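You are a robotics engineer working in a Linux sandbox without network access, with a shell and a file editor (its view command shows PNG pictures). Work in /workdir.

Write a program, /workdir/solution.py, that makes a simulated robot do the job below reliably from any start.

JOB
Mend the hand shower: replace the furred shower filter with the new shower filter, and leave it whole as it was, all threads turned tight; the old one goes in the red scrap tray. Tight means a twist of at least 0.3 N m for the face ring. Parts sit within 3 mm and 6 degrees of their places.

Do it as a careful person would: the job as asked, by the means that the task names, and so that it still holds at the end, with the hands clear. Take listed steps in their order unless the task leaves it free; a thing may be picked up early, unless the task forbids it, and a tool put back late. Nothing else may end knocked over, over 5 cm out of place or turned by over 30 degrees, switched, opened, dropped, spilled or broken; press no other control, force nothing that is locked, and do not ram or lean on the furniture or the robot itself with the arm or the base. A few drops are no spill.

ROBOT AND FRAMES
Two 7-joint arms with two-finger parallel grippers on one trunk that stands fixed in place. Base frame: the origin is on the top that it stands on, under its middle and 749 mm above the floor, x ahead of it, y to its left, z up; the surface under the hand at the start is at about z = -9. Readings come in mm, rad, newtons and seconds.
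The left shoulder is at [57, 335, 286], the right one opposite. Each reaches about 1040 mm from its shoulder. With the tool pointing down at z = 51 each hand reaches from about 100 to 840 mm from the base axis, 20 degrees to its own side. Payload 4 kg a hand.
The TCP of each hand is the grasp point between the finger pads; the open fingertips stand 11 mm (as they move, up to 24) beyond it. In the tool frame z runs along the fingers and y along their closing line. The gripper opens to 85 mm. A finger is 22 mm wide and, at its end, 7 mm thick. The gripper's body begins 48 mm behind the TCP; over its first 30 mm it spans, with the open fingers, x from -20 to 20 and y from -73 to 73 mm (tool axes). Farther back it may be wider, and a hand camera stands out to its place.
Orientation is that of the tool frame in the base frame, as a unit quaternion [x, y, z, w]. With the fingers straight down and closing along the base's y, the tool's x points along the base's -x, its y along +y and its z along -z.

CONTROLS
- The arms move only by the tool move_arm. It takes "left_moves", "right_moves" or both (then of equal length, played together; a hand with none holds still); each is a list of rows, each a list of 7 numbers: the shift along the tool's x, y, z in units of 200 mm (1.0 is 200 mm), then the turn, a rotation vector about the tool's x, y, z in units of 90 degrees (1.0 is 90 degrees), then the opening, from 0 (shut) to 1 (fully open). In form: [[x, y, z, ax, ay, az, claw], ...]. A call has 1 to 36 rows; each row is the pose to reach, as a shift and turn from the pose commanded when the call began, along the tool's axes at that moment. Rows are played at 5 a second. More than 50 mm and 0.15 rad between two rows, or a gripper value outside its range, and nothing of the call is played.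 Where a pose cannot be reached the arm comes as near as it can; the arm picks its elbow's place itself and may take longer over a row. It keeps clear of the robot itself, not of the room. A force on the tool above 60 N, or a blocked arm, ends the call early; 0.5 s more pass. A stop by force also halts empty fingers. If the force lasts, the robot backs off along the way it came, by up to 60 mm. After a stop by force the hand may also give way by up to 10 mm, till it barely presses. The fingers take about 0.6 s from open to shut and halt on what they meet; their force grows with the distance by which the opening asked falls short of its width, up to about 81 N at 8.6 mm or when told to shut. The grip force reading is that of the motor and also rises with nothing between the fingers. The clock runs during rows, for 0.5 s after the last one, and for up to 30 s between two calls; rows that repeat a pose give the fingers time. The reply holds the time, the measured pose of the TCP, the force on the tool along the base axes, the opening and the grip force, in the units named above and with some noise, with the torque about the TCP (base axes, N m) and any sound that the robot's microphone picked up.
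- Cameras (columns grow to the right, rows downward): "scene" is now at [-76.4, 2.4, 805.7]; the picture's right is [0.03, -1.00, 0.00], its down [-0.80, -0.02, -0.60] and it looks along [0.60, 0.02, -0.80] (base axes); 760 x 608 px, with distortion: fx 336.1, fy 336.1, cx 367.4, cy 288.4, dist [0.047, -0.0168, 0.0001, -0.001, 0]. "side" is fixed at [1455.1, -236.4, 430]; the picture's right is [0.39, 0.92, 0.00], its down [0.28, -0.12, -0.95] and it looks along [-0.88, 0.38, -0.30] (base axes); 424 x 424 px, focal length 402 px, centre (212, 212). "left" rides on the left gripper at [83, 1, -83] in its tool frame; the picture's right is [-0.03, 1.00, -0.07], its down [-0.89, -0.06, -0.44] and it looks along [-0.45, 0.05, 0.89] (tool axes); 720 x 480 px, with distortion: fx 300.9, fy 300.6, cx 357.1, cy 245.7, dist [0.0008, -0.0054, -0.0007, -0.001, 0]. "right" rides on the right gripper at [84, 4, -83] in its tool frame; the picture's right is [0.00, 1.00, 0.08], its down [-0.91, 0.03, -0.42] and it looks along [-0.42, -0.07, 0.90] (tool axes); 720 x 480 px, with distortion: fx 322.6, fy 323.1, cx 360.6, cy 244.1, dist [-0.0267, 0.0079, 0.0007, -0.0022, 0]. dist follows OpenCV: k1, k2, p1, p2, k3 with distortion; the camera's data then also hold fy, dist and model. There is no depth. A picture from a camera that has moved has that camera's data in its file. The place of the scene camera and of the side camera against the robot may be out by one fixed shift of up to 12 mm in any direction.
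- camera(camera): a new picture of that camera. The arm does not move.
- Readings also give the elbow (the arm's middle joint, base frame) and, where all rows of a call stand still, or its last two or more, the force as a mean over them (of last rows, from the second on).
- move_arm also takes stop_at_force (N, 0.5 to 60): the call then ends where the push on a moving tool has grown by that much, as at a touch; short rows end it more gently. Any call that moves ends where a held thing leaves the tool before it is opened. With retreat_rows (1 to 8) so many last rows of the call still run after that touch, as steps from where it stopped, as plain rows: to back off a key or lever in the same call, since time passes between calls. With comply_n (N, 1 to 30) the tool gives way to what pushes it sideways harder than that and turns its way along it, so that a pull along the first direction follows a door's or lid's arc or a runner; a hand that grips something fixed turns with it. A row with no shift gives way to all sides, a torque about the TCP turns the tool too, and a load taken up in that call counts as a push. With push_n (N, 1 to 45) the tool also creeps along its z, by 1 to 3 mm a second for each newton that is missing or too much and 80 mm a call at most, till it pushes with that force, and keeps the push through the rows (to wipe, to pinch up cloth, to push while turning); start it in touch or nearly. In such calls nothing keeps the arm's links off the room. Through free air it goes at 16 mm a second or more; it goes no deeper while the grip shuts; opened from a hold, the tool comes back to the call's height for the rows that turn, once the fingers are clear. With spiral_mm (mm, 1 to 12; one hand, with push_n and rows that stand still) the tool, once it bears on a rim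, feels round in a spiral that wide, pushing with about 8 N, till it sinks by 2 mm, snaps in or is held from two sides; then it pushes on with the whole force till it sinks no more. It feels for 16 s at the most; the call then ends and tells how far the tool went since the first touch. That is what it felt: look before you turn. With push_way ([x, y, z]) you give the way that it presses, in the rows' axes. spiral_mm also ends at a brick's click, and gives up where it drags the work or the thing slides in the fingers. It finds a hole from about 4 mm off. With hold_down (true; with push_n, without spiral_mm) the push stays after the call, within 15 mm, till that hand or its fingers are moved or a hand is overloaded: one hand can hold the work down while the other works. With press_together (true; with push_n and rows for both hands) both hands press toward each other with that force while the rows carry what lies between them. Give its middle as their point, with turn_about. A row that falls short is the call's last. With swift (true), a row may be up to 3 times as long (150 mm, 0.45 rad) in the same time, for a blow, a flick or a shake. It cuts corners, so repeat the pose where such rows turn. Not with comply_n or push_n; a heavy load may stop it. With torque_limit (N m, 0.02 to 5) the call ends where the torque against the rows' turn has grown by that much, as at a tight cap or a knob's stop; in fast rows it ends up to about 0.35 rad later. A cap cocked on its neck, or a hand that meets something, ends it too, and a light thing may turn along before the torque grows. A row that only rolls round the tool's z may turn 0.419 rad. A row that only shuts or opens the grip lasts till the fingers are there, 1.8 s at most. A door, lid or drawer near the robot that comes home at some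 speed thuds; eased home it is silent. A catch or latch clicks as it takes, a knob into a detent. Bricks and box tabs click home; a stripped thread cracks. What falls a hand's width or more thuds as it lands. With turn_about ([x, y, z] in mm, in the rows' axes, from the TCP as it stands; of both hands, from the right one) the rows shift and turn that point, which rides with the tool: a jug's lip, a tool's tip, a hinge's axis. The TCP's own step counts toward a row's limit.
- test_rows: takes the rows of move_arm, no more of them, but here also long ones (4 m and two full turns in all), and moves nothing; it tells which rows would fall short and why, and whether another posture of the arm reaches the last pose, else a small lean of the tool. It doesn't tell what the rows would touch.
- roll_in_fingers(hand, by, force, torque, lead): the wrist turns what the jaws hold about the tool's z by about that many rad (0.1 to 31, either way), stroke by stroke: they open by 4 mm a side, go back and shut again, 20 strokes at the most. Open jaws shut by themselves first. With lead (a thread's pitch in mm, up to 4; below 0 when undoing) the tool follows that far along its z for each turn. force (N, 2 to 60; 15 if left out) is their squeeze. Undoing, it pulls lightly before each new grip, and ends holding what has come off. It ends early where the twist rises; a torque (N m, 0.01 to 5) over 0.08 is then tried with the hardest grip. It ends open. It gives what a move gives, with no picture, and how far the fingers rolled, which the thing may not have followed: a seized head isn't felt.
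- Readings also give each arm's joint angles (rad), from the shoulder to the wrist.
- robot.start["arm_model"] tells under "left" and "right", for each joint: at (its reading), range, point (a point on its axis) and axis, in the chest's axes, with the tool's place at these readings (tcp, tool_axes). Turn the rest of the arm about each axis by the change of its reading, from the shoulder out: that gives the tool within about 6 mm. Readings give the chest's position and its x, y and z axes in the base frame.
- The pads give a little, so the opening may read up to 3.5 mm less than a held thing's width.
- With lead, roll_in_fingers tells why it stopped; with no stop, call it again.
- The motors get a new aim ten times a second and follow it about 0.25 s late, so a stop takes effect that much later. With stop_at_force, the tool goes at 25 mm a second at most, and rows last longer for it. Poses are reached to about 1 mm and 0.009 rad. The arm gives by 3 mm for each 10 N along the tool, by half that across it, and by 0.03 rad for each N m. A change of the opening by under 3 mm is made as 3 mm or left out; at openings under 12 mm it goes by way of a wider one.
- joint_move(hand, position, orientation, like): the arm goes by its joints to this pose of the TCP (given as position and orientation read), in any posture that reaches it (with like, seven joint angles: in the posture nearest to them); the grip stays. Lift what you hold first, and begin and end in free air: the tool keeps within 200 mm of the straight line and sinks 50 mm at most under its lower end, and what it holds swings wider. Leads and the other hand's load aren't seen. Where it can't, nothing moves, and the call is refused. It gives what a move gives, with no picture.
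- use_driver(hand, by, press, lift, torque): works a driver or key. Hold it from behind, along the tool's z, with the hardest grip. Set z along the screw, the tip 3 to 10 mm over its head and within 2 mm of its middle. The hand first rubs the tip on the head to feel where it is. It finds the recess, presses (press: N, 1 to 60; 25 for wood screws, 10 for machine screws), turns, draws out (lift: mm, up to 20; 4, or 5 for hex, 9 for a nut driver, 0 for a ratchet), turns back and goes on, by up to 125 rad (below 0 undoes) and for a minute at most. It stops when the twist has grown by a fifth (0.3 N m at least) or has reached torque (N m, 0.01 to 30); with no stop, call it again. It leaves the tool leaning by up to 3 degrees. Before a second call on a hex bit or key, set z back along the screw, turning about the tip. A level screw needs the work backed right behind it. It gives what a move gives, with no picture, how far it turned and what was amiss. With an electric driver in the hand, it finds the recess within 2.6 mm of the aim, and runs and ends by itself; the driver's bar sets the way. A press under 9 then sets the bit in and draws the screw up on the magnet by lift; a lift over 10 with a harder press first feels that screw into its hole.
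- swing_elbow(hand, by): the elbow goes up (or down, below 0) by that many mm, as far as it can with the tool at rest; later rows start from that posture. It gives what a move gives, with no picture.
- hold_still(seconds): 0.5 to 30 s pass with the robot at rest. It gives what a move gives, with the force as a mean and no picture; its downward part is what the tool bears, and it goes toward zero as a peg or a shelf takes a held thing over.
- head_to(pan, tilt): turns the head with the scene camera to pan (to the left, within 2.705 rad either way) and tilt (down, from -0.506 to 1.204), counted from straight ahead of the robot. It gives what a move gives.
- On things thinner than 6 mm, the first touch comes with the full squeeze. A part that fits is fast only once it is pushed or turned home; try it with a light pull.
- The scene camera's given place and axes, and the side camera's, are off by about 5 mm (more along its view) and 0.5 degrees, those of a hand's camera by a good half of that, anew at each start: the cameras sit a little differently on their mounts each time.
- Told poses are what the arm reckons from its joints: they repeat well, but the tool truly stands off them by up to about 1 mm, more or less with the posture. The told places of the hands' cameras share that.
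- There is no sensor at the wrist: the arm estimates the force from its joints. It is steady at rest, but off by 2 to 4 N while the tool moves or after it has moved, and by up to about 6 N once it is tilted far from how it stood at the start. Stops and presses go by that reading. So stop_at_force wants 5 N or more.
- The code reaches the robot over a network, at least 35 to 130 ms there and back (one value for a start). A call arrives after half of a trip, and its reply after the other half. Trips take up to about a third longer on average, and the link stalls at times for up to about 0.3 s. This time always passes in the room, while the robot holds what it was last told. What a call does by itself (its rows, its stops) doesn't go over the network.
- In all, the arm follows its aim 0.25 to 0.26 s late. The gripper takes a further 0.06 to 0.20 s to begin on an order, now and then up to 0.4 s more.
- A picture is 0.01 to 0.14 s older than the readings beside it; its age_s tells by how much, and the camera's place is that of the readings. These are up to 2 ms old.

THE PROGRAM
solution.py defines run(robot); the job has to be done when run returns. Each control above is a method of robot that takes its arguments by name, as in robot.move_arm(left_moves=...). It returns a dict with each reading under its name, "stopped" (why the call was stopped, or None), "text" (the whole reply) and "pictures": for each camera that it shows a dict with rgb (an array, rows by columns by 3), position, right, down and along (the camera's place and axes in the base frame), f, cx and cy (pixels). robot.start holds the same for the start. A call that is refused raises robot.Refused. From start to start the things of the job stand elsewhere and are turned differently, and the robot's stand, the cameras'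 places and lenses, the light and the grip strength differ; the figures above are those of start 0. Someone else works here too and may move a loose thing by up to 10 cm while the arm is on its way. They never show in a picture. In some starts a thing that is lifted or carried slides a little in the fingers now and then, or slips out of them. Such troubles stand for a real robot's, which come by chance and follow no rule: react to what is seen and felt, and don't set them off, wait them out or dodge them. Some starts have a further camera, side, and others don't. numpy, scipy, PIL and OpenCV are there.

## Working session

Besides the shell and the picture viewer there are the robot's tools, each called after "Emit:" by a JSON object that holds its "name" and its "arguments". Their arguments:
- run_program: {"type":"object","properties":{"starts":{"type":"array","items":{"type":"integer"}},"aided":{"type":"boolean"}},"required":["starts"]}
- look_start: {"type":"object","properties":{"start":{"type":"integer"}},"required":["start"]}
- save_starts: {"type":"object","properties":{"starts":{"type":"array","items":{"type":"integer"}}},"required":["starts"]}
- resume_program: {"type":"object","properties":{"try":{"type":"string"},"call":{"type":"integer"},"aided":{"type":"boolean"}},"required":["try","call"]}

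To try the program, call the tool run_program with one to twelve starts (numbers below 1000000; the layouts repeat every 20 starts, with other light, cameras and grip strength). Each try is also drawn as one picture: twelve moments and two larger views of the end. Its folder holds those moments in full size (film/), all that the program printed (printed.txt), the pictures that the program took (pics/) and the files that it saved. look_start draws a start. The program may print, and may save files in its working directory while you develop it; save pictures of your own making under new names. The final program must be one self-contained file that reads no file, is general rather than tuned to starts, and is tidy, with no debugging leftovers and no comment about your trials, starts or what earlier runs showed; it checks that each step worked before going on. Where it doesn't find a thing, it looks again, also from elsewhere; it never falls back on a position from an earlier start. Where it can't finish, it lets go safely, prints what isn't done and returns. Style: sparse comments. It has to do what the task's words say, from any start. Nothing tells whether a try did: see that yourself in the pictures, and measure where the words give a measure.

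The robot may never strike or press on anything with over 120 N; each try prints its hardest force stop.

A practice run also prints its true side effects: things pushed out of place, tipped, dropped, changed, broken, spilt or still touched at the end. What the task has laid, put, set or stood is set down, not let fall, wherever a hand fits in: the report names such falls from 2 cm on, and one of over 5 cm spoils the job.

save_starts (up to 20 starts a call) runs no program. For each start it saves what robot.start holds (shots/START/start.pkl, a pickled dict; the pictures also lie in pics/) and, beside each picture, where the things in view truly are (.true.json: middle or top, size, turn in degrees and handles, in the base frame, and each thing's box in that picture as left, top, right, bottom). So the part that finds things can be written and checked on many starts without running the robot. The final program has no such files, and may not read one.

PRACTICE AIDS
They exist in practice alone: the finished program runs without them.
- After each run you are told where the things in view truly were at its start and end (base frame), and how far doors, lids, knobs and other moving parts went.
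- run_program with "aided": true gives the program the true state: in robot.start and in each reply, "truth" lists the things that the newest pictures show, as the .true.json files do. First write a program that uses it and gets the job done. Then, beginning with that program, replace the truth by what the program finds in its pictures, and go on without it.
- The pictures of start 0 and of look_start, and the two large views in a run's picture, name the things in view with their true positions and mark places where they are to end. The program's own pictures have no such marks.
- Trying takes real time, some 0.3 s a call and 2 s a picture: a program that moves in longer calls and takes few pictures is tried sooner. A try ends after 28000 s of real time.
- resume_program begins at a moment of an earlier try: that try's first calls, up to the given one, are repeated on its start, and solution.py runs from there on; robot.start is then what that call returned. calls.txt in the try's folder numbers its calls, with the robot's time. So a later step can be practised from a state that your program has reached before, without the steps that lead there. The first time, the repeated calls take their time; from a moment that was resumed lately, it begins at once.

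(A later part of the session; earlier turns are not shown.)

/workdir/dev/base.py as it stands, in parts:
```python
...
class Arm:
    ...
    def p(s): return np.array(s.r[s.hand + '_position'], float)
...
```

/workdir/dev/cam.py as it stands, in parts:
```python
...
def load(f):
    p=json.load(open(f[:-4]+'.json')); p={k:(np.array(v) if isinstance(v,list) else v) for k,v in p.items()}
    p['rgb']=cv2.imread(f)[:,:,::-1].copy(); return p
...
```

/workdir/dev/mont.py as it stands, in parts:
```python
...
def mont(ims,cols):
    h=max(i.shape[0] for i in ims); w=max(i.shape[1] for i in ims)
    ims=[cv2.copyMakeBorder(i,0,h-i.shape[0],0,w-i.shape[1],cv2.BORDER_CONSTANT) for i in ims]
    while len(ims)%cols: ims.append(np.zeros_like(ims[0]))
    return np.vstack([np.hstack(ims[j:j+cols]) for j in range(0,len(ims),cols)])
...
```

View /workdir/v/a.png

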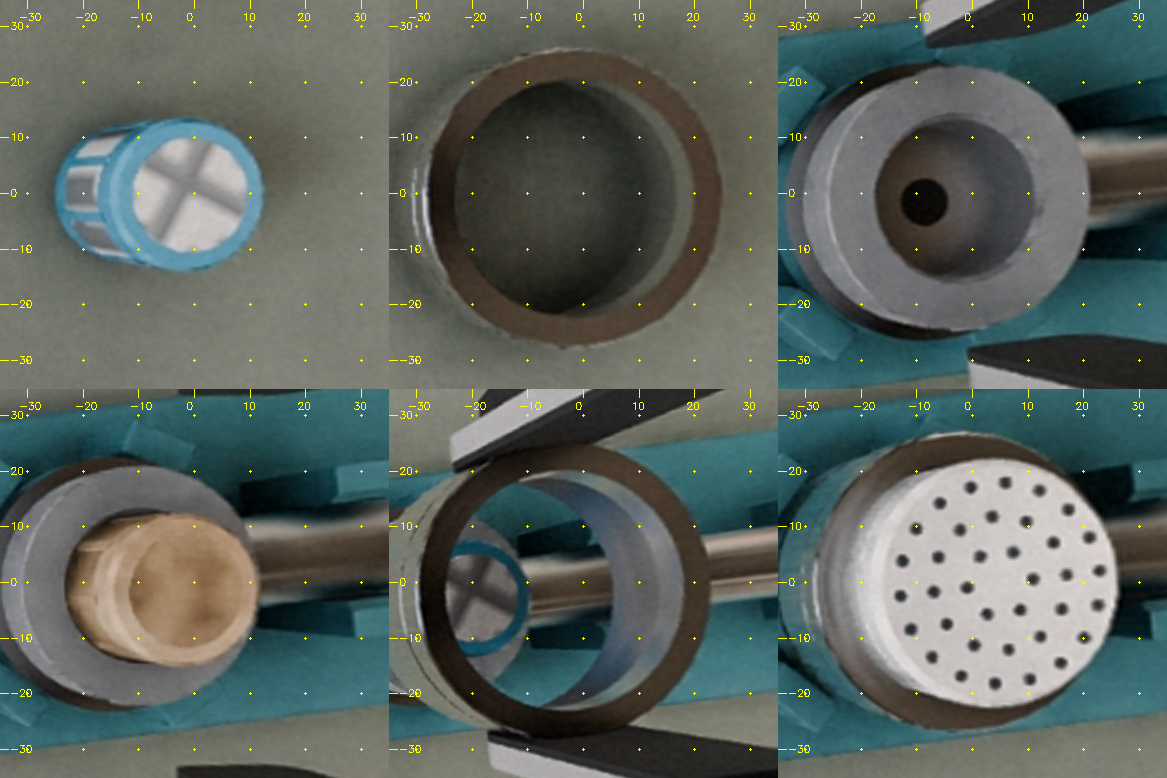

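```bash
cd /workdir; mkdir -p src; cat > src/a_vision.py <<'EOF'
"""Replace the hand shower's filter: one hand works, the other holds the handle in its cradle."""
from dataclasses import dataclass

import cv2
import numpy as np
from scipy.optimize import least_squares
from scipy.spatial import cKDTree
from scipy.spatial.transform import Rotation

PI = np.pi
UP = np.array([0.0, 0.0, 1.0])

# The shower's shape in mm at scale 1. Heights count from the top of the board.
FACE_TOP, RING_TOP, FILTER_TOP, NECK_TOP = 60.8, 52.3, 55.4, 44.2
HANDLE_Z, PLATE_TOP, TRAY_RIM = 24.5, 11.3, 24.0
HANDLE_WIDTH, HANDLE_GRIP = 21.0, 95.0
PLATE_BACK, PLATE_FRONT, PLATE_SIDE, HANDLE_END = 43.0, 157.0, 41.5, 176.0
DOT_STEP = 5.8
DOTS = np.array([[k * DOT_STEP * np.cos(a), k * DOT_STEP * np.sin(a), 0.0]
                 for k in (1, 2, 3) for a in np.arange(6 * k) * PI / (3 * k)])
RING_EDGES, FILTER_EDGES, SOCKET_EDGES = (21.9, 27.6), (10.75, 14.0), (14.7, 24.2)


def unit(angle):
    return np.array([np.cos(angle), np.sin(angle), 0.0])


def heading(v):
    return float(np.arctan2(v[1], v[0]))


def wrap(angle, period=2 * PI):
    return (angle + period / 2) % period - period / 2


def turn(vector):
    return Rotation.from_rotvec(vector).as_matrix()


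def at(point, z):
    return np.array([point[0], point[1], z], float)


def apart(a, b):
    return float(np.hypot(a[0] - b[0], a[1] - b[1]))


def disc(radius):
    return cv2.getStructuringElement(cv2.MORPH_ELLIPSE, (2 * int(round(radius)) + 1,) * 2)


def blur(image, sigma):
    return cv2.GaussianBlur(image, (0, 0), sigma)


class View:
    """A picture with its camera; mount is a correction (shift, turn) in the camera's axes."""

    def __init__(self, picture, mount=None):
        self.picture = picture
        self.rgb = picture["rgb"]
        self.origin = np.array(picture["position"], float)
        self.axes = np.column_stack([picture[k] for k in ("right", "down", "along")])
        if mount is not None:
            self.origin = self.origin + self.axes @ mount[:3]
            self.axes = self.axes @ turn(mount[3:])
        self.focal = np.array([picture["f"], picture.get("fy", picture["f"])], float)
        self.centre = np.array([picture["cx"], picture["cy"]], float)
        self.dist = np.array(picture.get("dist", np.zeros(5)), float)

    def distort(self, q):
        k1, k2, p1, p2, k3 = self.dist
        x, y = q[..., 0], q[..., 1]
        r = np.minimum(x * x + y * y, 3.0)
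        g = 1 + r * (k1 + r * (k2 + r * k3))
        return np.stack([x * g + 2 * p1 * x * y + p2 * (r + 2 * x * x),
                         y * g + p1 * (r + 2 * y * y) + 2 * p2 * x * y], -1)

    def project(self, points):
        c = (np.asarray(points) - self.origin) @ self.axes
        q = np.clip(c[..., :2] / np.maximum(c[..., 2:], 1e-3), -3, 3)
        return self.centre + self.focal * self.distort(q)

    def on_plane(self, pixels, z):
        seen = (np.asarray(pixels, float) - self.centre) / self.focal
        q = seen
        for _ in range(8):
            q = q + seen - self.distort(q)
        rays = np.concatenate([q, np.ones_like(q[..., :1])], -1) @ self.axes.T
        return self.origin + rays * (z - self.origin[2]) / np.minimum(rays[..., 2:], -1e-3)

    def sample(self, points):
        """The colours at a 2-D array of points, and which of them lie in the picture."""
        m = self.project(points).astype(np.float32)
        h, w = self.rgb.shape[:2]
        valid = (m[..., 0] > 1) & (m[..., 0] < w - 2) & (m[..., 1] > 1) & (m[..., 1] < h - 2)
        rgb = cv2.remap(self.rgb.astype(np.float32), m[..., 0], m[..., 1], cv2.INTER_CUBIC,
                        borderMode=cv2.BORDER_REPLICATE)
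        return np.maximum(rgb, 0), valid

    def mm_per_pixel(self, point):
        return float(np.linalg.norm(point - self.origin) / self.focal[0])


class Plan:
    """A view laid flat on the level plane through centre."""

    def __init__(self, view, centre, half, step):
        self.step = step
        self.corner = np.array(centre, float) - [half, half, 0]
        cells = np.arange(int(2 * half / step) + 1)
        self.points = self.point(np.stack(np.meshgrid(cells, cells), -1))
        self.rgb, self.valid = view.sample(self.points)
        self.log = np.log(self.rgb + 12)

    def point(self, cell):
        cell = np.asarray(cell, float) * self.step
        return self.corner + np.concatenate([cell, np.zeros_like(cell[..., :1])], -1)

    def tint(self, weights):
        """A colour contrast, counted from that of the plain surroundings."""
        t = blur(self.log @ np.array(weights, np.float32), 1.0)
        return np.where(self.valid, t - np.median(t[self.valid]), 0) if self.valid.any() else 0 * t

    def blueness(self):
        return self.tint([-1, 0.3, 0.7])

    def redness(self):
        return self.tint([1, -1, 0])

    def boxes(self, mask, gap):
        """Middle, length, width, heading and filled share of the rectangle round each blob."""
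        mask = cv2.morphologyEx(mask.astype(np.uint8), cv2.MORPH_CLOSE, disc(gap / self.step))
        for outline in cv2.findContours(mask, cv2.RETR_EXTERNAL, cv2.CHAIN_APPROX_NONE)[0]:
            middle, (a, b), angle = cv2.minAreaRect(outline)
            if min(a, b) > 3:
                yield (self.point(middle), max(a, b) * self.step, min(a, b) * self.step,
                       np.radians(angle + (90 if b > a else 0)), cv2.contourArea(outline) / (a * b))


def find_cradle(view, near, half):
    """The middle of the shower's head and the heading of its handle; near lies on the board."""
    plan = Plan(view, near + PLATE_TOP * UP, half, max(0.7, half / 350))
    blue, found = plan.blueness(), []
    for level in (0.25, 0.35, 0.5, 0.7):
        for middle, length, width, angle, filled in plan.boxes(blue > level, 3):
            if 165 < length < 250 and 65 < width < 115 and filled > 0.35:
                misfit = abs(np.log(length / (PLATE_BACK + PLATE_FRONT))) + abs(np.log(width / (2 * PLATE_SIDE)))
                found.append((misfit, middle, length, angle))
    if not found:
        return None
    _, middle, length, angle = min(found, key=lambda f: f[0])
    offset = length * (0.5 - PLATE_BACK / (PLATE_BACK + PLATE_FRONT))
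    ends = [(at(middle - offset * unit(a), near[2] + FACE_TOP), wrap(a)) for a in (angle, angle + PI)]
    return max(ends, key=lambda end: view.sample((end[0] + DOTS)[None])[0][..., 0].mean())


def find_tray(view, near, half):
    """The middle of the red tray's rim and the heading of its long side."""
    plan = Plan(view, near + 0.75 * TRAY_RIM * UP, half, max(0.7, half / 350))
    red, found = np.minimum(plan.redness(), 2 * plan.tint([1, -2, 1]) + 0.5), []
    for level in (0.5, 0.8):
        for middle, length, width, angle, filled in plan.boxes(red > level, 4):
            if 80 < length < 150 and 62 < width < 125 and filled > 0.7:
                found.append((filled, middle, angle))
    return max(found, key=lambda f: f[0])[1:] if found else None


def dark_spots(view, near, half):
    """Pixels of the small dark spots on a light ground round a point."""
    size = 1 / view.mm_per_pixel(near)
    grey = blur(view.rgb.astype(np.float32).mean(2), max(0.6, 0.3 * size))
    ground = cv2.morphologyEx(grey, cv2.MORPH_CLOSE, disc(max(3, 2.3 * size)))
    depth = (ground - grey) / (ground + 10)
    peaks = (depth > 0.13) & (depth == cv2.dilate(depth, disc(max(2, 1.6 * size)))) & (ground > 45)
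    k = max(2, int(round(1.6 * size)))
    rows, cols = np.nonzero(peaks[k:-k, k:-k])
    pixels = np.column_stack([cols, rows]) + k
    pixels = pixels[np.linalg.norm(view.on_plane(pixels, near[2]) - near, axis=1) < half + 25]
    offsets = np.stack(np.meshgrid(*[np.arange(-k, k + 1)] * 2), -1)
    spots = []
    for x, y in pixels:
        weight = np.maximum(depth[y - k:y + k + 1, x - k:x + k + 1] - 0.35 * depth[y, x], 0)
        if weight[1:-1, 1:-1].sum() > 0.8 * weight.sum():
            spots.append([x, y] + np.tensordot(weight, offsets, 2) / weight.sum())
    return np.array(spots).reshape(-1, 2)


@dataclass
class Sight:
    """Where a round part's top is, its heading and its axis."""
    top: np.ndarray
    yaw: float = 0.0
    axis: np.ndarray = None
    score: float = 1.0
    model: np.ndarray = None
    pixels: np.ndarray = None

    @property
    def tilt(self):
        return 0.0 if self.axis is None else float(np.arccos(np.clip(self.axis[2], -1, 1)))


def find_face(view, near, half, scale):
    """The pose of the spray face from the pattern of its nozzles."""
    spots = dark_spots(view, near, half)
    if len(spots) < 22:
        return None
    flat = view.on_plane(spots, near[2])[:, :2]
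    tree = cKDTree(flat)
    crowd = tree.query(flat, 20)[0][:, -1]
    middle = flat[crowd.argmin()]
    size = np.median(tree.query(flat[tree.query(middle, 20)[1]], 3)[0][:, 1:]) / (1.02 * DOT_STEP)
    if not 0.6 < size < 1.6:
        return None
    for _ in range(5):
        middle = flat[tree.query_ball_point(middle, 4 * DOT_STEP * size)].mean(0)
    shifts = np.stack(np.meshgrid(*[np.arange(-5, 5.1, 1.0)] * 2), -1).reshape(-1, 1, 2) + middle
    best = (np.inf, None, None, None)
    for yaw in np.arange(-PI / 6, PI / 6, PI / 45):
        for k in (0.96 * size, size, 1.04 * size):
            placed = shifts + k * (DOTS @ turn(yaw * UP).T)[:, :2]
            cost = np.minimum(tree.query(placed)[0], 2.0).sum(1)
            if cost.min() < best[0]:
                best = (cost.min(), placed[cost.argmin()], yaw, k)
    _, placed, yaw, size = best
    top = view.origin + (at(placed.mean(0), near[2]) - view.origin) * scale / size
    pose = np.array([*top, 0, 0, yaw])
    gap, index = tree.query(placed)
    good = gap < 2.0
    for _ in range(3):
        if good.sum() < 18:
            return None
        model, pixels = DOTS[good], spots[index[good]]
        pose = least_squares(lambda p: (view.project(p[:3] + scale * model @ turn(p[3:]).T) - pixels).ravel(),
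                             pose, loss="soft_l1", f_scale=0.4, x_scale=[1, 1, 1, 0.05, 0.05, 0.05]).x
        gap, index = cKDTree(spots).query(view.project(pose[:3] + scale * DOTS @ turn(pose[3:]).T))
        good = gap < max(0.8, 0.5 / view.mm_per_pixel(near))
    if good.sum() < 26:
        return None
    axes = turn(pose[3:])
    return Sight(pose[:3], heading(axes[:, 0]), axes[:, 2], good.mean(), DOTS[good], spots[index[good]])
EOF
cat > dev/t_coarse.py <<'EOF'
import sys,pickle,json; sys.path.insert(0,'src'); sys.path.insert(0,'dev')
from a_vision import *
import cam,glob
for d in sorted(glob.glob('shots/*'),key=lambda s:int(s[6:])):
    s=pickle.load(open(f'{d}/start.pkl','rb'))
    seen={}
    for c in glob.glob(f'{d}/pics/*.true.json'):
        for o in json.load(open(c))['things']:
            if 'centre' in o: seen.setdefault(o['name'],o)
    out=[d]
    for c in ['scene','left','right']:
        v=View(s['pictures'][c]); r=find_cradle(v,np.array([500,0,0.]),500); t=find_tray(v,np.array([500,0,0.]),500)
        f=seen['spray face']
        out.append('%-34s'%('%s %s'%(None if r is None else ((r[0]-f['centre'])[:2].round(0).tolist(),round(np.degrees(r[1])-f['yaw'])), None if t is None else (t[0]-seen['red scrap tray']['centre'])[:2].round())))
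    print(*out)
for f in sorted(glob.glob('runs/002*/pics/*right.png')+glob.glob('runs/003*/pics/*right.png')):
    r=find_face(View(cam.load(f)),np.array([510,0,60.]),30,0.967)
    print(f, r and (r.top.round(2),np.degrees([r.yaw,r.tilt]).round(1),r.score))
EOF
python3 dev/t_coarse.py
```

```text
shots/0 ([-1.0, 12.0], 0) [ 2. 12.]        ([2.0, -1.0], 0) [ 2. -2.]         ([-3.0, 0.0], 0) [-6. -1.]        
shots/1 None [ 4. -1.]                     None None                          None [-3. -4.]                    
shots/2 ([-0.0, 10.0], 0) [-0.  9.]        ([-4.0, 6.0], 0) [-12.   5.]       ([1.0, -7.0], 0) [-5. -6.]        Traceback (most recent call last):
  File "/workdir/dev/t_coarse.py", line 14, in <module>
    out.append('%-34s'%('%s %s'%(None if r is None else ((r[0]-f['centre'])[:2].round(0).tolist(),round(np.degrees(r[1])-f['yaw'])), None if t is None else (t[0]-seen['red scrap tray']['centre'])[:2].round())))
                                                                                                                                                                  ~~~~^^^^^^^^^^^^^^^^^^
KeyError: 'red scrap tray'
```

Emit:
{"name": "save_starts", "arguments": {"starts": [20,21,22,23,24,25,26,27,28,29,30,31,32,33,34,35,36,37,38,39]}}

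```text
shots/20: start.pkl, pics/000_scene.true.json, pics/000_right.true.json, pics/000_left.true.json, pics/000_side.true.json
shots/21: start.pkl, pics/000_scene.true.json, pics/000_right.true.json, pics/000_left.true.json, pics/000_side.true.json
shots/22: start.pkl, pics/000_scene.true.json, pics/000_right.true.json, pics/000_left.true.json, pics/000_side.true.json
shots/23: start.pkl, pics/000_scene.true.json, pics/000_right.true.json, pics/000_left.true.json, pics/000_side.true.json
shots/24: start.pkl, pics/000_scene.true.json, pics/000_right.true.json, pics/000_left.true.json, pics/000_side.true.json
shots/25: start.pkl, pics/000_scene.true.json, pics/000_right.true.json, pics/000_left.true.json, pics/000_side.true.json
shots/26: start.pkl, pics/000_scene.true.json, pics/000_right.true.json, pics/000_left.true.json, pics/000_side.true.json
shots/27: start.pkl, pics/000_scene.true.json, pics/000_right.true.json, pics/000_left.true.json, pics/000_side.true.json
shots/28: start.pkl, pics/000_scene.true.json, pics/000_right.true.json, pics/000_left.true.json, pics/000_side.true.json
shots/29: start.pkl, pics/000_scene.true.json, pics/000_right.true.json, pics/000_left.true.json, pics/000_side.true.json
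shots/30: start.pkl, pics/000_scene.true.json, pics/000_right.true.json, pics/000_left.true.json, pics/000_side.true.json
shots/31: start.pkl, pics/000_scene.true.json, pics/000_right.true.json, pics/000_left.true.json, pics/000_side.true.json
shots/32: start.pkl, pics/000_scene.true.json, pics/000_right.true.json, pics/000_left.true.json, pics/000_side.true.json
shots/33: start.pkl, pics/000_scene.true.json, pics/000_right.true.json, pics/000_left.true.json, pics/000_side.true.json
shots/34: start.pkl, pics/000_scene.true.json, pics/000_right.true.json, pics/000_left.true.json, pics/000_side.true.json
shots/35: start.pkl, pics/000_scene.true.json, pics/000_right.true.json, pics/000_left.true.json, pics/000_side.true.json
shots/36: start.pkl, pics/000_scene.true.json, pics/000_right.true.json, pics/000_left.true.json, pics/000_side.true.json
shots/37: start.pkl, pics/000_scene.true.json, pics/000_right.true.json, pics/000_left.true.json, pics/000_side.true.json
shots/38: start.pkl, pics/000_scene.true.json, pics/000_right.true.json, pics/000_left.true.json, pics/000_side.true.json
shots/39: start.pkl, pics/000_scene.true.json, pics/000_right.true.json, pics/000_left.true.json, pics/000_side.true.json
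```

```bash
cd /workdir; sed -i "s/if 'centre' in o: seen.setdefault(o\['name'\],o)/o.setdefault('centre',o.get('top')); seen.setdefault(o['name'],o)/" dev/t_coarse.py; python3 dev/t_coarse.py | cut -c1-110; python3 -c "
import sys,pickle; sys.path.insert(0,'src'); sys.path.insert(0,'dev')
from a_vision import *; from mont import mont
ims=[]
for i,c in ((1,[330,150,0]),(21,[330,150,0]),(5,[560,0,0]),(7,[470,0,0])):
    s=pickle.load(open(f'shots/{i}/start.pkl','rb')); p=Plan(View(s['pictures']['scene']),np.array(c)+11*UP,200,1.4)
    ims+=[np.vstack([p.rgb[:,:,::-1].clip(0,255).astype(np.uint8),cv2.applyColorMap((p.blueness()*200).clip(0,255).astype(np.uint8),cv2.COLORMAP_JET)])]
cv2.imwrite('v/a.png',mont(ims,4))
"
```

```text
shots/0 ([-1.0, 12.0], 0) [ 2. 12.]        ([2.0, -1.0], 0) [ 2. -2.]         ([-3.0, 0.0], 0) [-6. -1.]      
shots/1 None [ 4. -1.]                     None None                          None [-3. -4.]                  
shots/2 ([-0.0, 10.0], 0) [-0.  9.]        ([-4.0, 6.0], 0) [-12.   5.]       ([1.0, -7.0], 0) [-5. -6.]      
shots/3 ([8.0, 8.0], -1) [8. 9.]           ([1.0, -1.0], 0) [ 2. -2.]         ([5.0, -1.0], 0) [ 2. -1.]      
shots/4 ([-22.0, 17.0], -1) [-24.  15.]    None [-3.  4.]                     ([0.0, -1.0], 0) None           
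shots/5 ([-20.0, -9.0], -1) [-27. -12.]    ([-1.0, -1.0], -1) [-2. -3.]       ([4.0, -0.0], -1) None          
shots/6 ([14.0, -1.0], 1) [13. -8.]        ([5.0, -4.0], 0) [ 3. -4.]         ([2.0, -12.0], 0) [ -4. -13.]   
shots/7 ([-1.0, -10.0], -1) [ -2. -13.]    ([-1.0, 1.0], 1) [-5.  0.]         ([-8.0, -5.0], -1) [-12.  -8.]  
shots/8 None [ 3. 13.]                     None None                          None [-4. -5.]                  
shots/9 ([4.0, -1.0], 1) [ 8. -0.]         ([-4.0, -1.0], 0) [-1.  0.]        ([2.0, -1.0], 0) None           
shots/10 ([2.0, 1.0], -1) [-5. -4.]         ([1.0, 4.0], 2) [-2.  2.]          ([-7.0, -5.0], -1) [-8. -8.]   
shots/11 ([-7.0, -4.0], 0) [-4. -3.]        ([3.0, 3.0], 1) None               ([-6.0, -6.0], 0) [-8. -6.]    
shots/12 ([0.0, -9.0], -1) [ -5. -11.]      ([1.0, 5.0], 1) [-6.  4.]          ([-2.0, -7.0], 0) None         
shots/13 ([-8.0, 4.0], -1) [-13.   5.]      ([2.0, -6.0], 0) None              ([-3.0, -0.0], -1) [-4.  0.]   
shots/14 ([10.0, 3.0], 0) [11.  1.]         ([2.0, 1.0], 2) None               ([-0.0, -5.0], -1) [-9. -5.]   
shots/15 ([3.0, 1.0], 0) [2. 1.]            ([-1.0, 0.0], 0) [-3. -4.]         ([0.0, -7.0], -1) [ -5. -11.]  
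shots/16 ([-20.0, 7.0], 0) [-25.   8.]      ([2.0, -1.0], 0) [ 1. -4.]         ([-0.0, -4.0], 0) None         
shots/17 ([-3.0, 1.0], 0) [-4. -2.]         ([2.0, -2.0], -1) [ 5. -2.]        ([2.0, -2.0], 0) None          
shots/18 ([7.0, -8.0], 0) [12. -7.]         ([2.0, 5.0], 2) [-2.  5.]          ([-4.0, -6.0], 0) None         
shots/19 ([-2.0, -11.0], 1) [-3. -8.]       ([-3.0, -4.0], 1) [-3. -4.]        ([-2.0, -5.0], 0) [-11.  -9.]  
shots/20 ([3.0, 5.0], 0) [3. 3.]            ([-3.0, 5.0], 0) [-4.  4.]         ([-7.0, -2.0], 0) None         
shots/21 None [14.  7.]                     None None                          None [-1. -3.]                 
shots/22 ([-15.0, -2.0], 0) [-21.  -3.]     ([3.0, -1.0], 1) [-2. -2.]         ([1.0, -0.0], 0) [-5. -1.]     
shots/23 ([9.0, 8.0], 0) [14.  9.]          ([5.0, 2.0], 0) [8. 1.]            ([-3.0, 1.0], -1) [-4.  3.]    
shots/24 ([12.0, 5.0], 0) [15.  5.]         None [-0. -3.]                     ([0.0, -4.0], -1) None         
shots/25 ([6.0, -9.0], -1) [ 8. -9.]        ([-2.0, 1.0], -1) [-6. -0.]        ([1.0, -0.0], -3) None         
shots/26 ([6.0, 8.0], 0) [4. 8.]            ([-3.0, -3.0], 0) [-3. -6.]        ([-4.0, 1.0], 0) [-5.  2.]     
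shots/27 ([6.0, 5.0], 0) None               ([-1.0, 6.0], 0) [-6.  6.]         ([-5.0, -7.0], -1) None        
shots/28 None [0. 4.]                       None None                          None [1. 4.]                   
shots/29 ([-3.0, 7.0], 0) [-9.  6.]         ([-2.0, -2.0], 0) [ 4. -1.]        ([0.0, 1.0], 0) None           
shots/30 ([-8.0, -1.0], 0) [-9. -0.]        ([3.0, 4.0], 0) [-4.  2.]          ([-1.0, -0.0], 0) [-22.   7.]  
shots/31 ([6.0, 4.0], 1) [3. 5.]            ([-7.0, 12.0], 9) [-3.  2.]        ([-2.0, -2.0], 0) None         
shots/32 ([3.0, -0.0], 0) [4. 1.]           ([-2.0, 12.0], 15) [-6.  8.]       ([5.0, -6.0], 0) None          
shots/33 ([-6.0, -7.0], 0) [-7. -8.]        ([1.0, -2.0], -1) [18. 24.]        ([0.0, -3.0], 0) None          
shots/34 ([-16.0, 3.0], 0) [-18.   3.]      ([-5.0, -1.0], 0) [-4. -3.]        ([-3.0, 0.0], 0) [-9.  0.]     
shots/35 ([2.0, -10.0], -1) [ -0. -11.]     ([-2.0, -8.0], 0) [ 1. -8.]        ([1.0, -3.0], -1) [-3. -5.]    
shots/36 ([8.0, -15.0], 0) [  4. -17.]      ([5.0, 3.0], 0) [4. 2.]            ([-1.0, -4.0], 0) None         
shots/37 ([20.0, -11.0], -1) [ 25. -12.]    ([-1.0, -4.0], -1) [ 9. -6.]       ([1.0, 0.0], -1) None          
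shots/38 ([-9.0, -0.0], 1) [-16.  -1.]      ([-3.0, -1.0], 0) [-7. -2.]        ([-4.0, -3.0], 0) [-12.  -7.]  
shots/39 ([2.0, 7.0], 1) [-6.  4.]          ([-4.0, 9.0], 1) [ 1. -2.]         ([7.0, -0.0], 0) [-2.  5.]     
runs/002_start0/pics/000_right.png (array([512.64,  12.47,  57.16]), array([7.4, 0.6]), np.float64(1.0))
runs/002_start0/pics/002_right.png (array([513.44,  10.38,  57.2 ]), array([7.3, 0.4]), np.float64(1.0))
runs/002_start0/pics/004_right.png (array([513.65,  10.04,  57.37]), array([7.3, 0.3]), np.float64(1.0))
runs/002_start0/pics/007_right.png (array([513.39,  10.02,  57.73]), array([7.1, 0.5]), np.float64(1.0))
runs/002_start0/pics/009_right.png (array([513.42,  10.98,  56.86]), array([7.4, 0.2]), np.float64(0.916666666
runs/002_start0/pics/012_right.png None
runs/002_start0/pics/017_right.png None
runs/003_start0/pics/000_right.png (array([512.64,  12.47,  57.16]), array([7.4, 0.6]), np.float64(1.0))
runs/003_start0/pics/026_right.png (array([513.75,   9.82,  57.82]), array([7.2, 0.3]), np.float64(1.0))
runs/003_start0/pics/028_right.png (array([513.82,   9.74,  57.82]), array([7.2, 0.4]), np.float64(1.0))
runs/003_start0/pics/043_right.png (array([513.4 ,   7.42,  57.95]), array([7.6, 0.5]), np.float64(1.0))
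runs/003_start0/pics/046_right.png (array([517.79,   7.23,  57.79]), array([7.9, 0.4]), np.float64(1.0))
runs/003_start0/pics/049_right.png (array([512.41,   7.33,  57.53]), array([7.6, 0.4]), np.float64(1.0))
```

View /workdir/v/a.png

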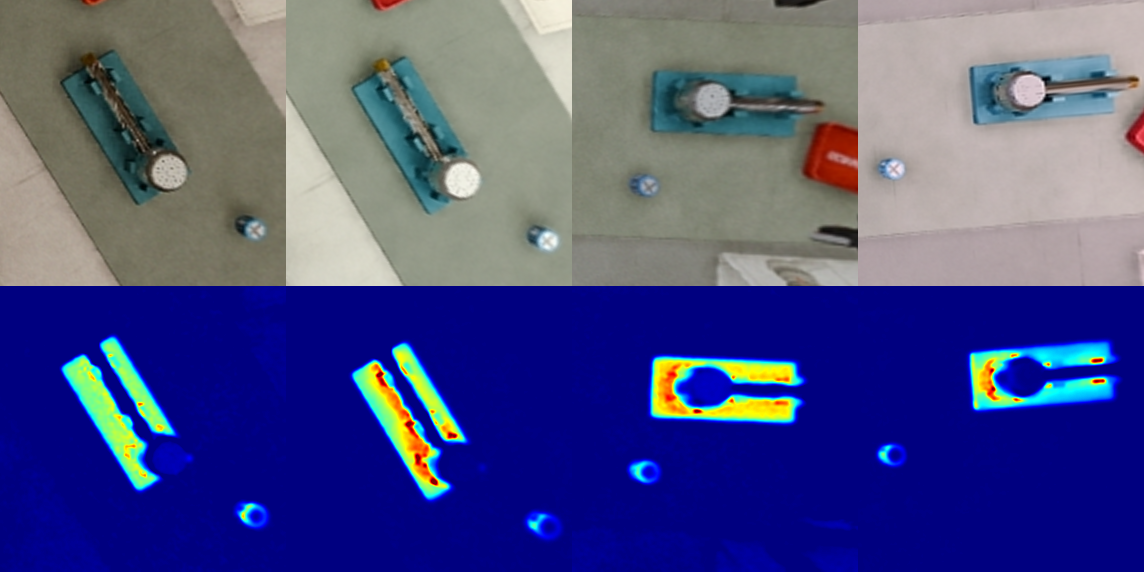

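```bash
cd /workdir; python3 - <<'EOF'
s=open('src/a_vision.py').read()
s=s.replace("""    for level in (0.25, 0.35, 0.5, 0.7):
        for middle, length, width, angle, filled in plan.boxes(blue > level, 3):""","""    for level, gap in product((0.15, 0.25, 0.35, 0.5), (3, 18)):
        for middle, length, width, angle, filled in plan.boxes(blue > level, gap):""")
s=s.replace("from dataclasses import dataclass\n","from dataclasses import dataclass\nfrom itertools import product\n")
s+='''

def edge_field(plan):
    """Edge directions as doubled angles; every clear edge counts about the same."""
    image = blur(np.sqrt(plan.rgb + 4), 1.2)
    g = cv2.Sobel(image, cv2.CV_32F, 1, 0) + 1j * cv2.Sobel(image, cv2.CV_32F, 0, 1)
    power = (abs(g) ** 2).sum(2)
    floor = 4 * np.median(power[plan.valid]) + 0.3
    return np.where(plan.valid, (g * g).sum(2) / (power + floor), 0)


def circle_scores(plan, radii):
    """For each cell, how well circles of these radii round it follow the edges."""
    reach = int(max(radii) / plan.step) + 4
    x, y = np.meshgrid(*[np.arange(-reach, reach + 1)] * 2)
    weight = 0
    for radius in radii:
        band = np.exp(-0.5 * ((np.hypot(x, y) - radius / plan.step) / 0.8) ** 2)
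        weight = weight + band / band.sum() / len(radii)
    kernel, field = weight * np.exp(2j * np.arctan2(y, x)), edge_field(plan)
    return sum(cv2.filter2D(np.float32(part(field)), -1, np.float32(part(kernel)), borderType=cv2.BORDER_CONSTANT)
               for part in (np.real, np.imag))


def find_circles(view, near, half, radii, allowed=None):
    """The best place, at the height of near, for level circles round one middle."""
    plan = Plan(view, near, half + max(radii) + 3, max(0.25, 0.7 * view.mm_per_pixel(near)))
    if plan.valid.mean() < 0.1:
        return Sight(near, score=0.0)
    scores = circle_scores(plan, radii)
    inside = np.linalg.norm(plan.points - near, axis=2) <= half
    if allowed is not None:
        inside &= allowed(plan.points)
    y, x = np.unravel_index(np.where(inside, scores, -1).argmax(), scores.shape)
    if not inside[y, x]:
        return Sight(near, score=0.0)
    cell = [c + np.clip(0.5 * (a - d) / min(a - 2 * b + d, -1e-6), -1, 1)
            for c, (a, b, d) in ((x, scores[y, x - 1:x + 2]), (y, scores[y - 1:y + 2, x]))]
    return Sight(plan.point(cell), score=float(scores[y, x]))


def round_samples(view, top, radii):
    angles = np.arange(48) * PI / 24
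    rim = np.stack([np.cos(angles), np.sin(angles), 0 * angles], -1)
    return angles, view.sample(top + np.asarray(radii)[:, None, None] * rim)[0]


def cross_heading(view, top, scale):
    """The heading of the dark cross on the filter's top."""
    angles, rgb = round_samples(view, top, np.linspace(4, 9, 8) * scale)
    return float(np.angle(-rgb.mean((0, 2)) @ np.exp(4j * angles)) / 4)
'''
open('src/a_vision.py','w').write(s)
EOF
python3 dev/t_coarse.py | cut -c1-110 | grep -E "shots/(1|8|21|28|7|27) "; cat > dev/t2.py <<'EOF'
import sys,time; sys.path.insert(0,'src'); sys.path.insert(0,'dev')
from a_vision import *
import cam
s=0.967; m=np.array([-2.0,1.3,0.5,0,0,0])
for f,c,E in [('002_start0/pics/017',[373,60,18.7],FILTER_EDGES),('002_start0/pics/002',[373,60,18.7],FILTER_EDGES),('002_start0/pics/000',[373,60,18.7],FILTER_EDGES),('008_start0/pics/154',[515,8,66],FILTER_EDGES),('008_start0/pics/156',[515,8,52.2],FILTER_EDGES),('008_start0/pics/159',[515,8,52.2],FILTER_EDGES),('004_start0/pics/089',[515,8,52.2],FILTER_EDGES),
  ('004_start0/pics/059',[419,-59,14],RING_EDGES),('008_start0/pics/183',[515,8,78],RING_EDGES),('008_start0/pics/185',[515,8,52.5],RING_EDGES),('002_start0/pics/004',[515,8,49.2],RING_EDGES),('008_start0/pics/142',[515,8,41.2],SOCKET_EDGES),('008_start0/pics/142',[515,8,14],RING_EDGES)]:
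    v=View(cam.load(f'runs/{f}_right.png'),m); t=time.time()
    r=find_circles(v,np.array(c,float),25,np.array(E)*s); print(f,r.top.round(2),round(r.score,2),round(np.degrees(cross_heading(v,r.top,s))),round(time.time()-t,2))
EOF
python3 dev/t2.py
```

```text
shots/1 ([4.0, -6.0], 0) [ 4. -1.]         None None                          ([-2.0, -5.0], 0) [-3. -4.]     
shots/7 ([-1.0, -10.0], -1) [ -2. -13.]    ([-2.0, 1.0], 0) [-5.  0.]         ([-8.0, -5.0], -1) [-12.  -8.]  
shots/8 ([5.0, 10.0], 0) [ 3. 13.]         None None                          ([-6.0, -6.0], 1) [-4. -5.]     
shots/21 ([12.0, 6.0], 1) [14.  7.]         None None                          ([-1.0, -3.0], 0) [-1. -3.]    
shots/27 ([6.0, 5.0], 0) None               ([-1.0, 6.0], 0) [-6.  6.]         ([-5.0, -7.0], -1) None        
shots/28 ([-1.0, -0.0], 1) [0. 4.]          None None                          ([1.0, -0.0], 0) [1. 4.]       
002_start0/pics/017 [373.18  59.77  18.7 ] 0.82 -30 0.02
002_start0/pics/002 [382.08  57.14  18.7 ] 0.32 -43 0.01
002_start0/pics/000 [370.72  63.22  18.7 ] 0.84 -27 0.0
008_start0/pics/154 [515.15   7.4   66.  ] 0.69 -28 0.02
008_start0/pics/156 [515.04   8.13  52.2 ] 0.66 -30 0.02
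008_start0/pics/159 [514.39   8.12  52.2 ] 0.63 -30 0.02
004_start0/pics/089 [514.68   6.63  52.2 ] 0.52 19 0.02
004_start0/pics/059 [418.68 -59.8   14.  ] 0.8 19 0.03
008_start0/pics/183 [513.23   6.86  78.  ] 0.77 4 0.05
008_start0/pics/185 [514.92   7.67  52.5 ] 0.59 -39 0.05
002_start0/pics/004 [515.3    8.08  49.2 ] 0.64 -43 0.03
008_start0/pics/142 [513.97   7.42  41.2 ] 0.73 6 0.03
008_start0/pics/142 [525.78   8.8   14.  ] 0.33 12 0.03
```

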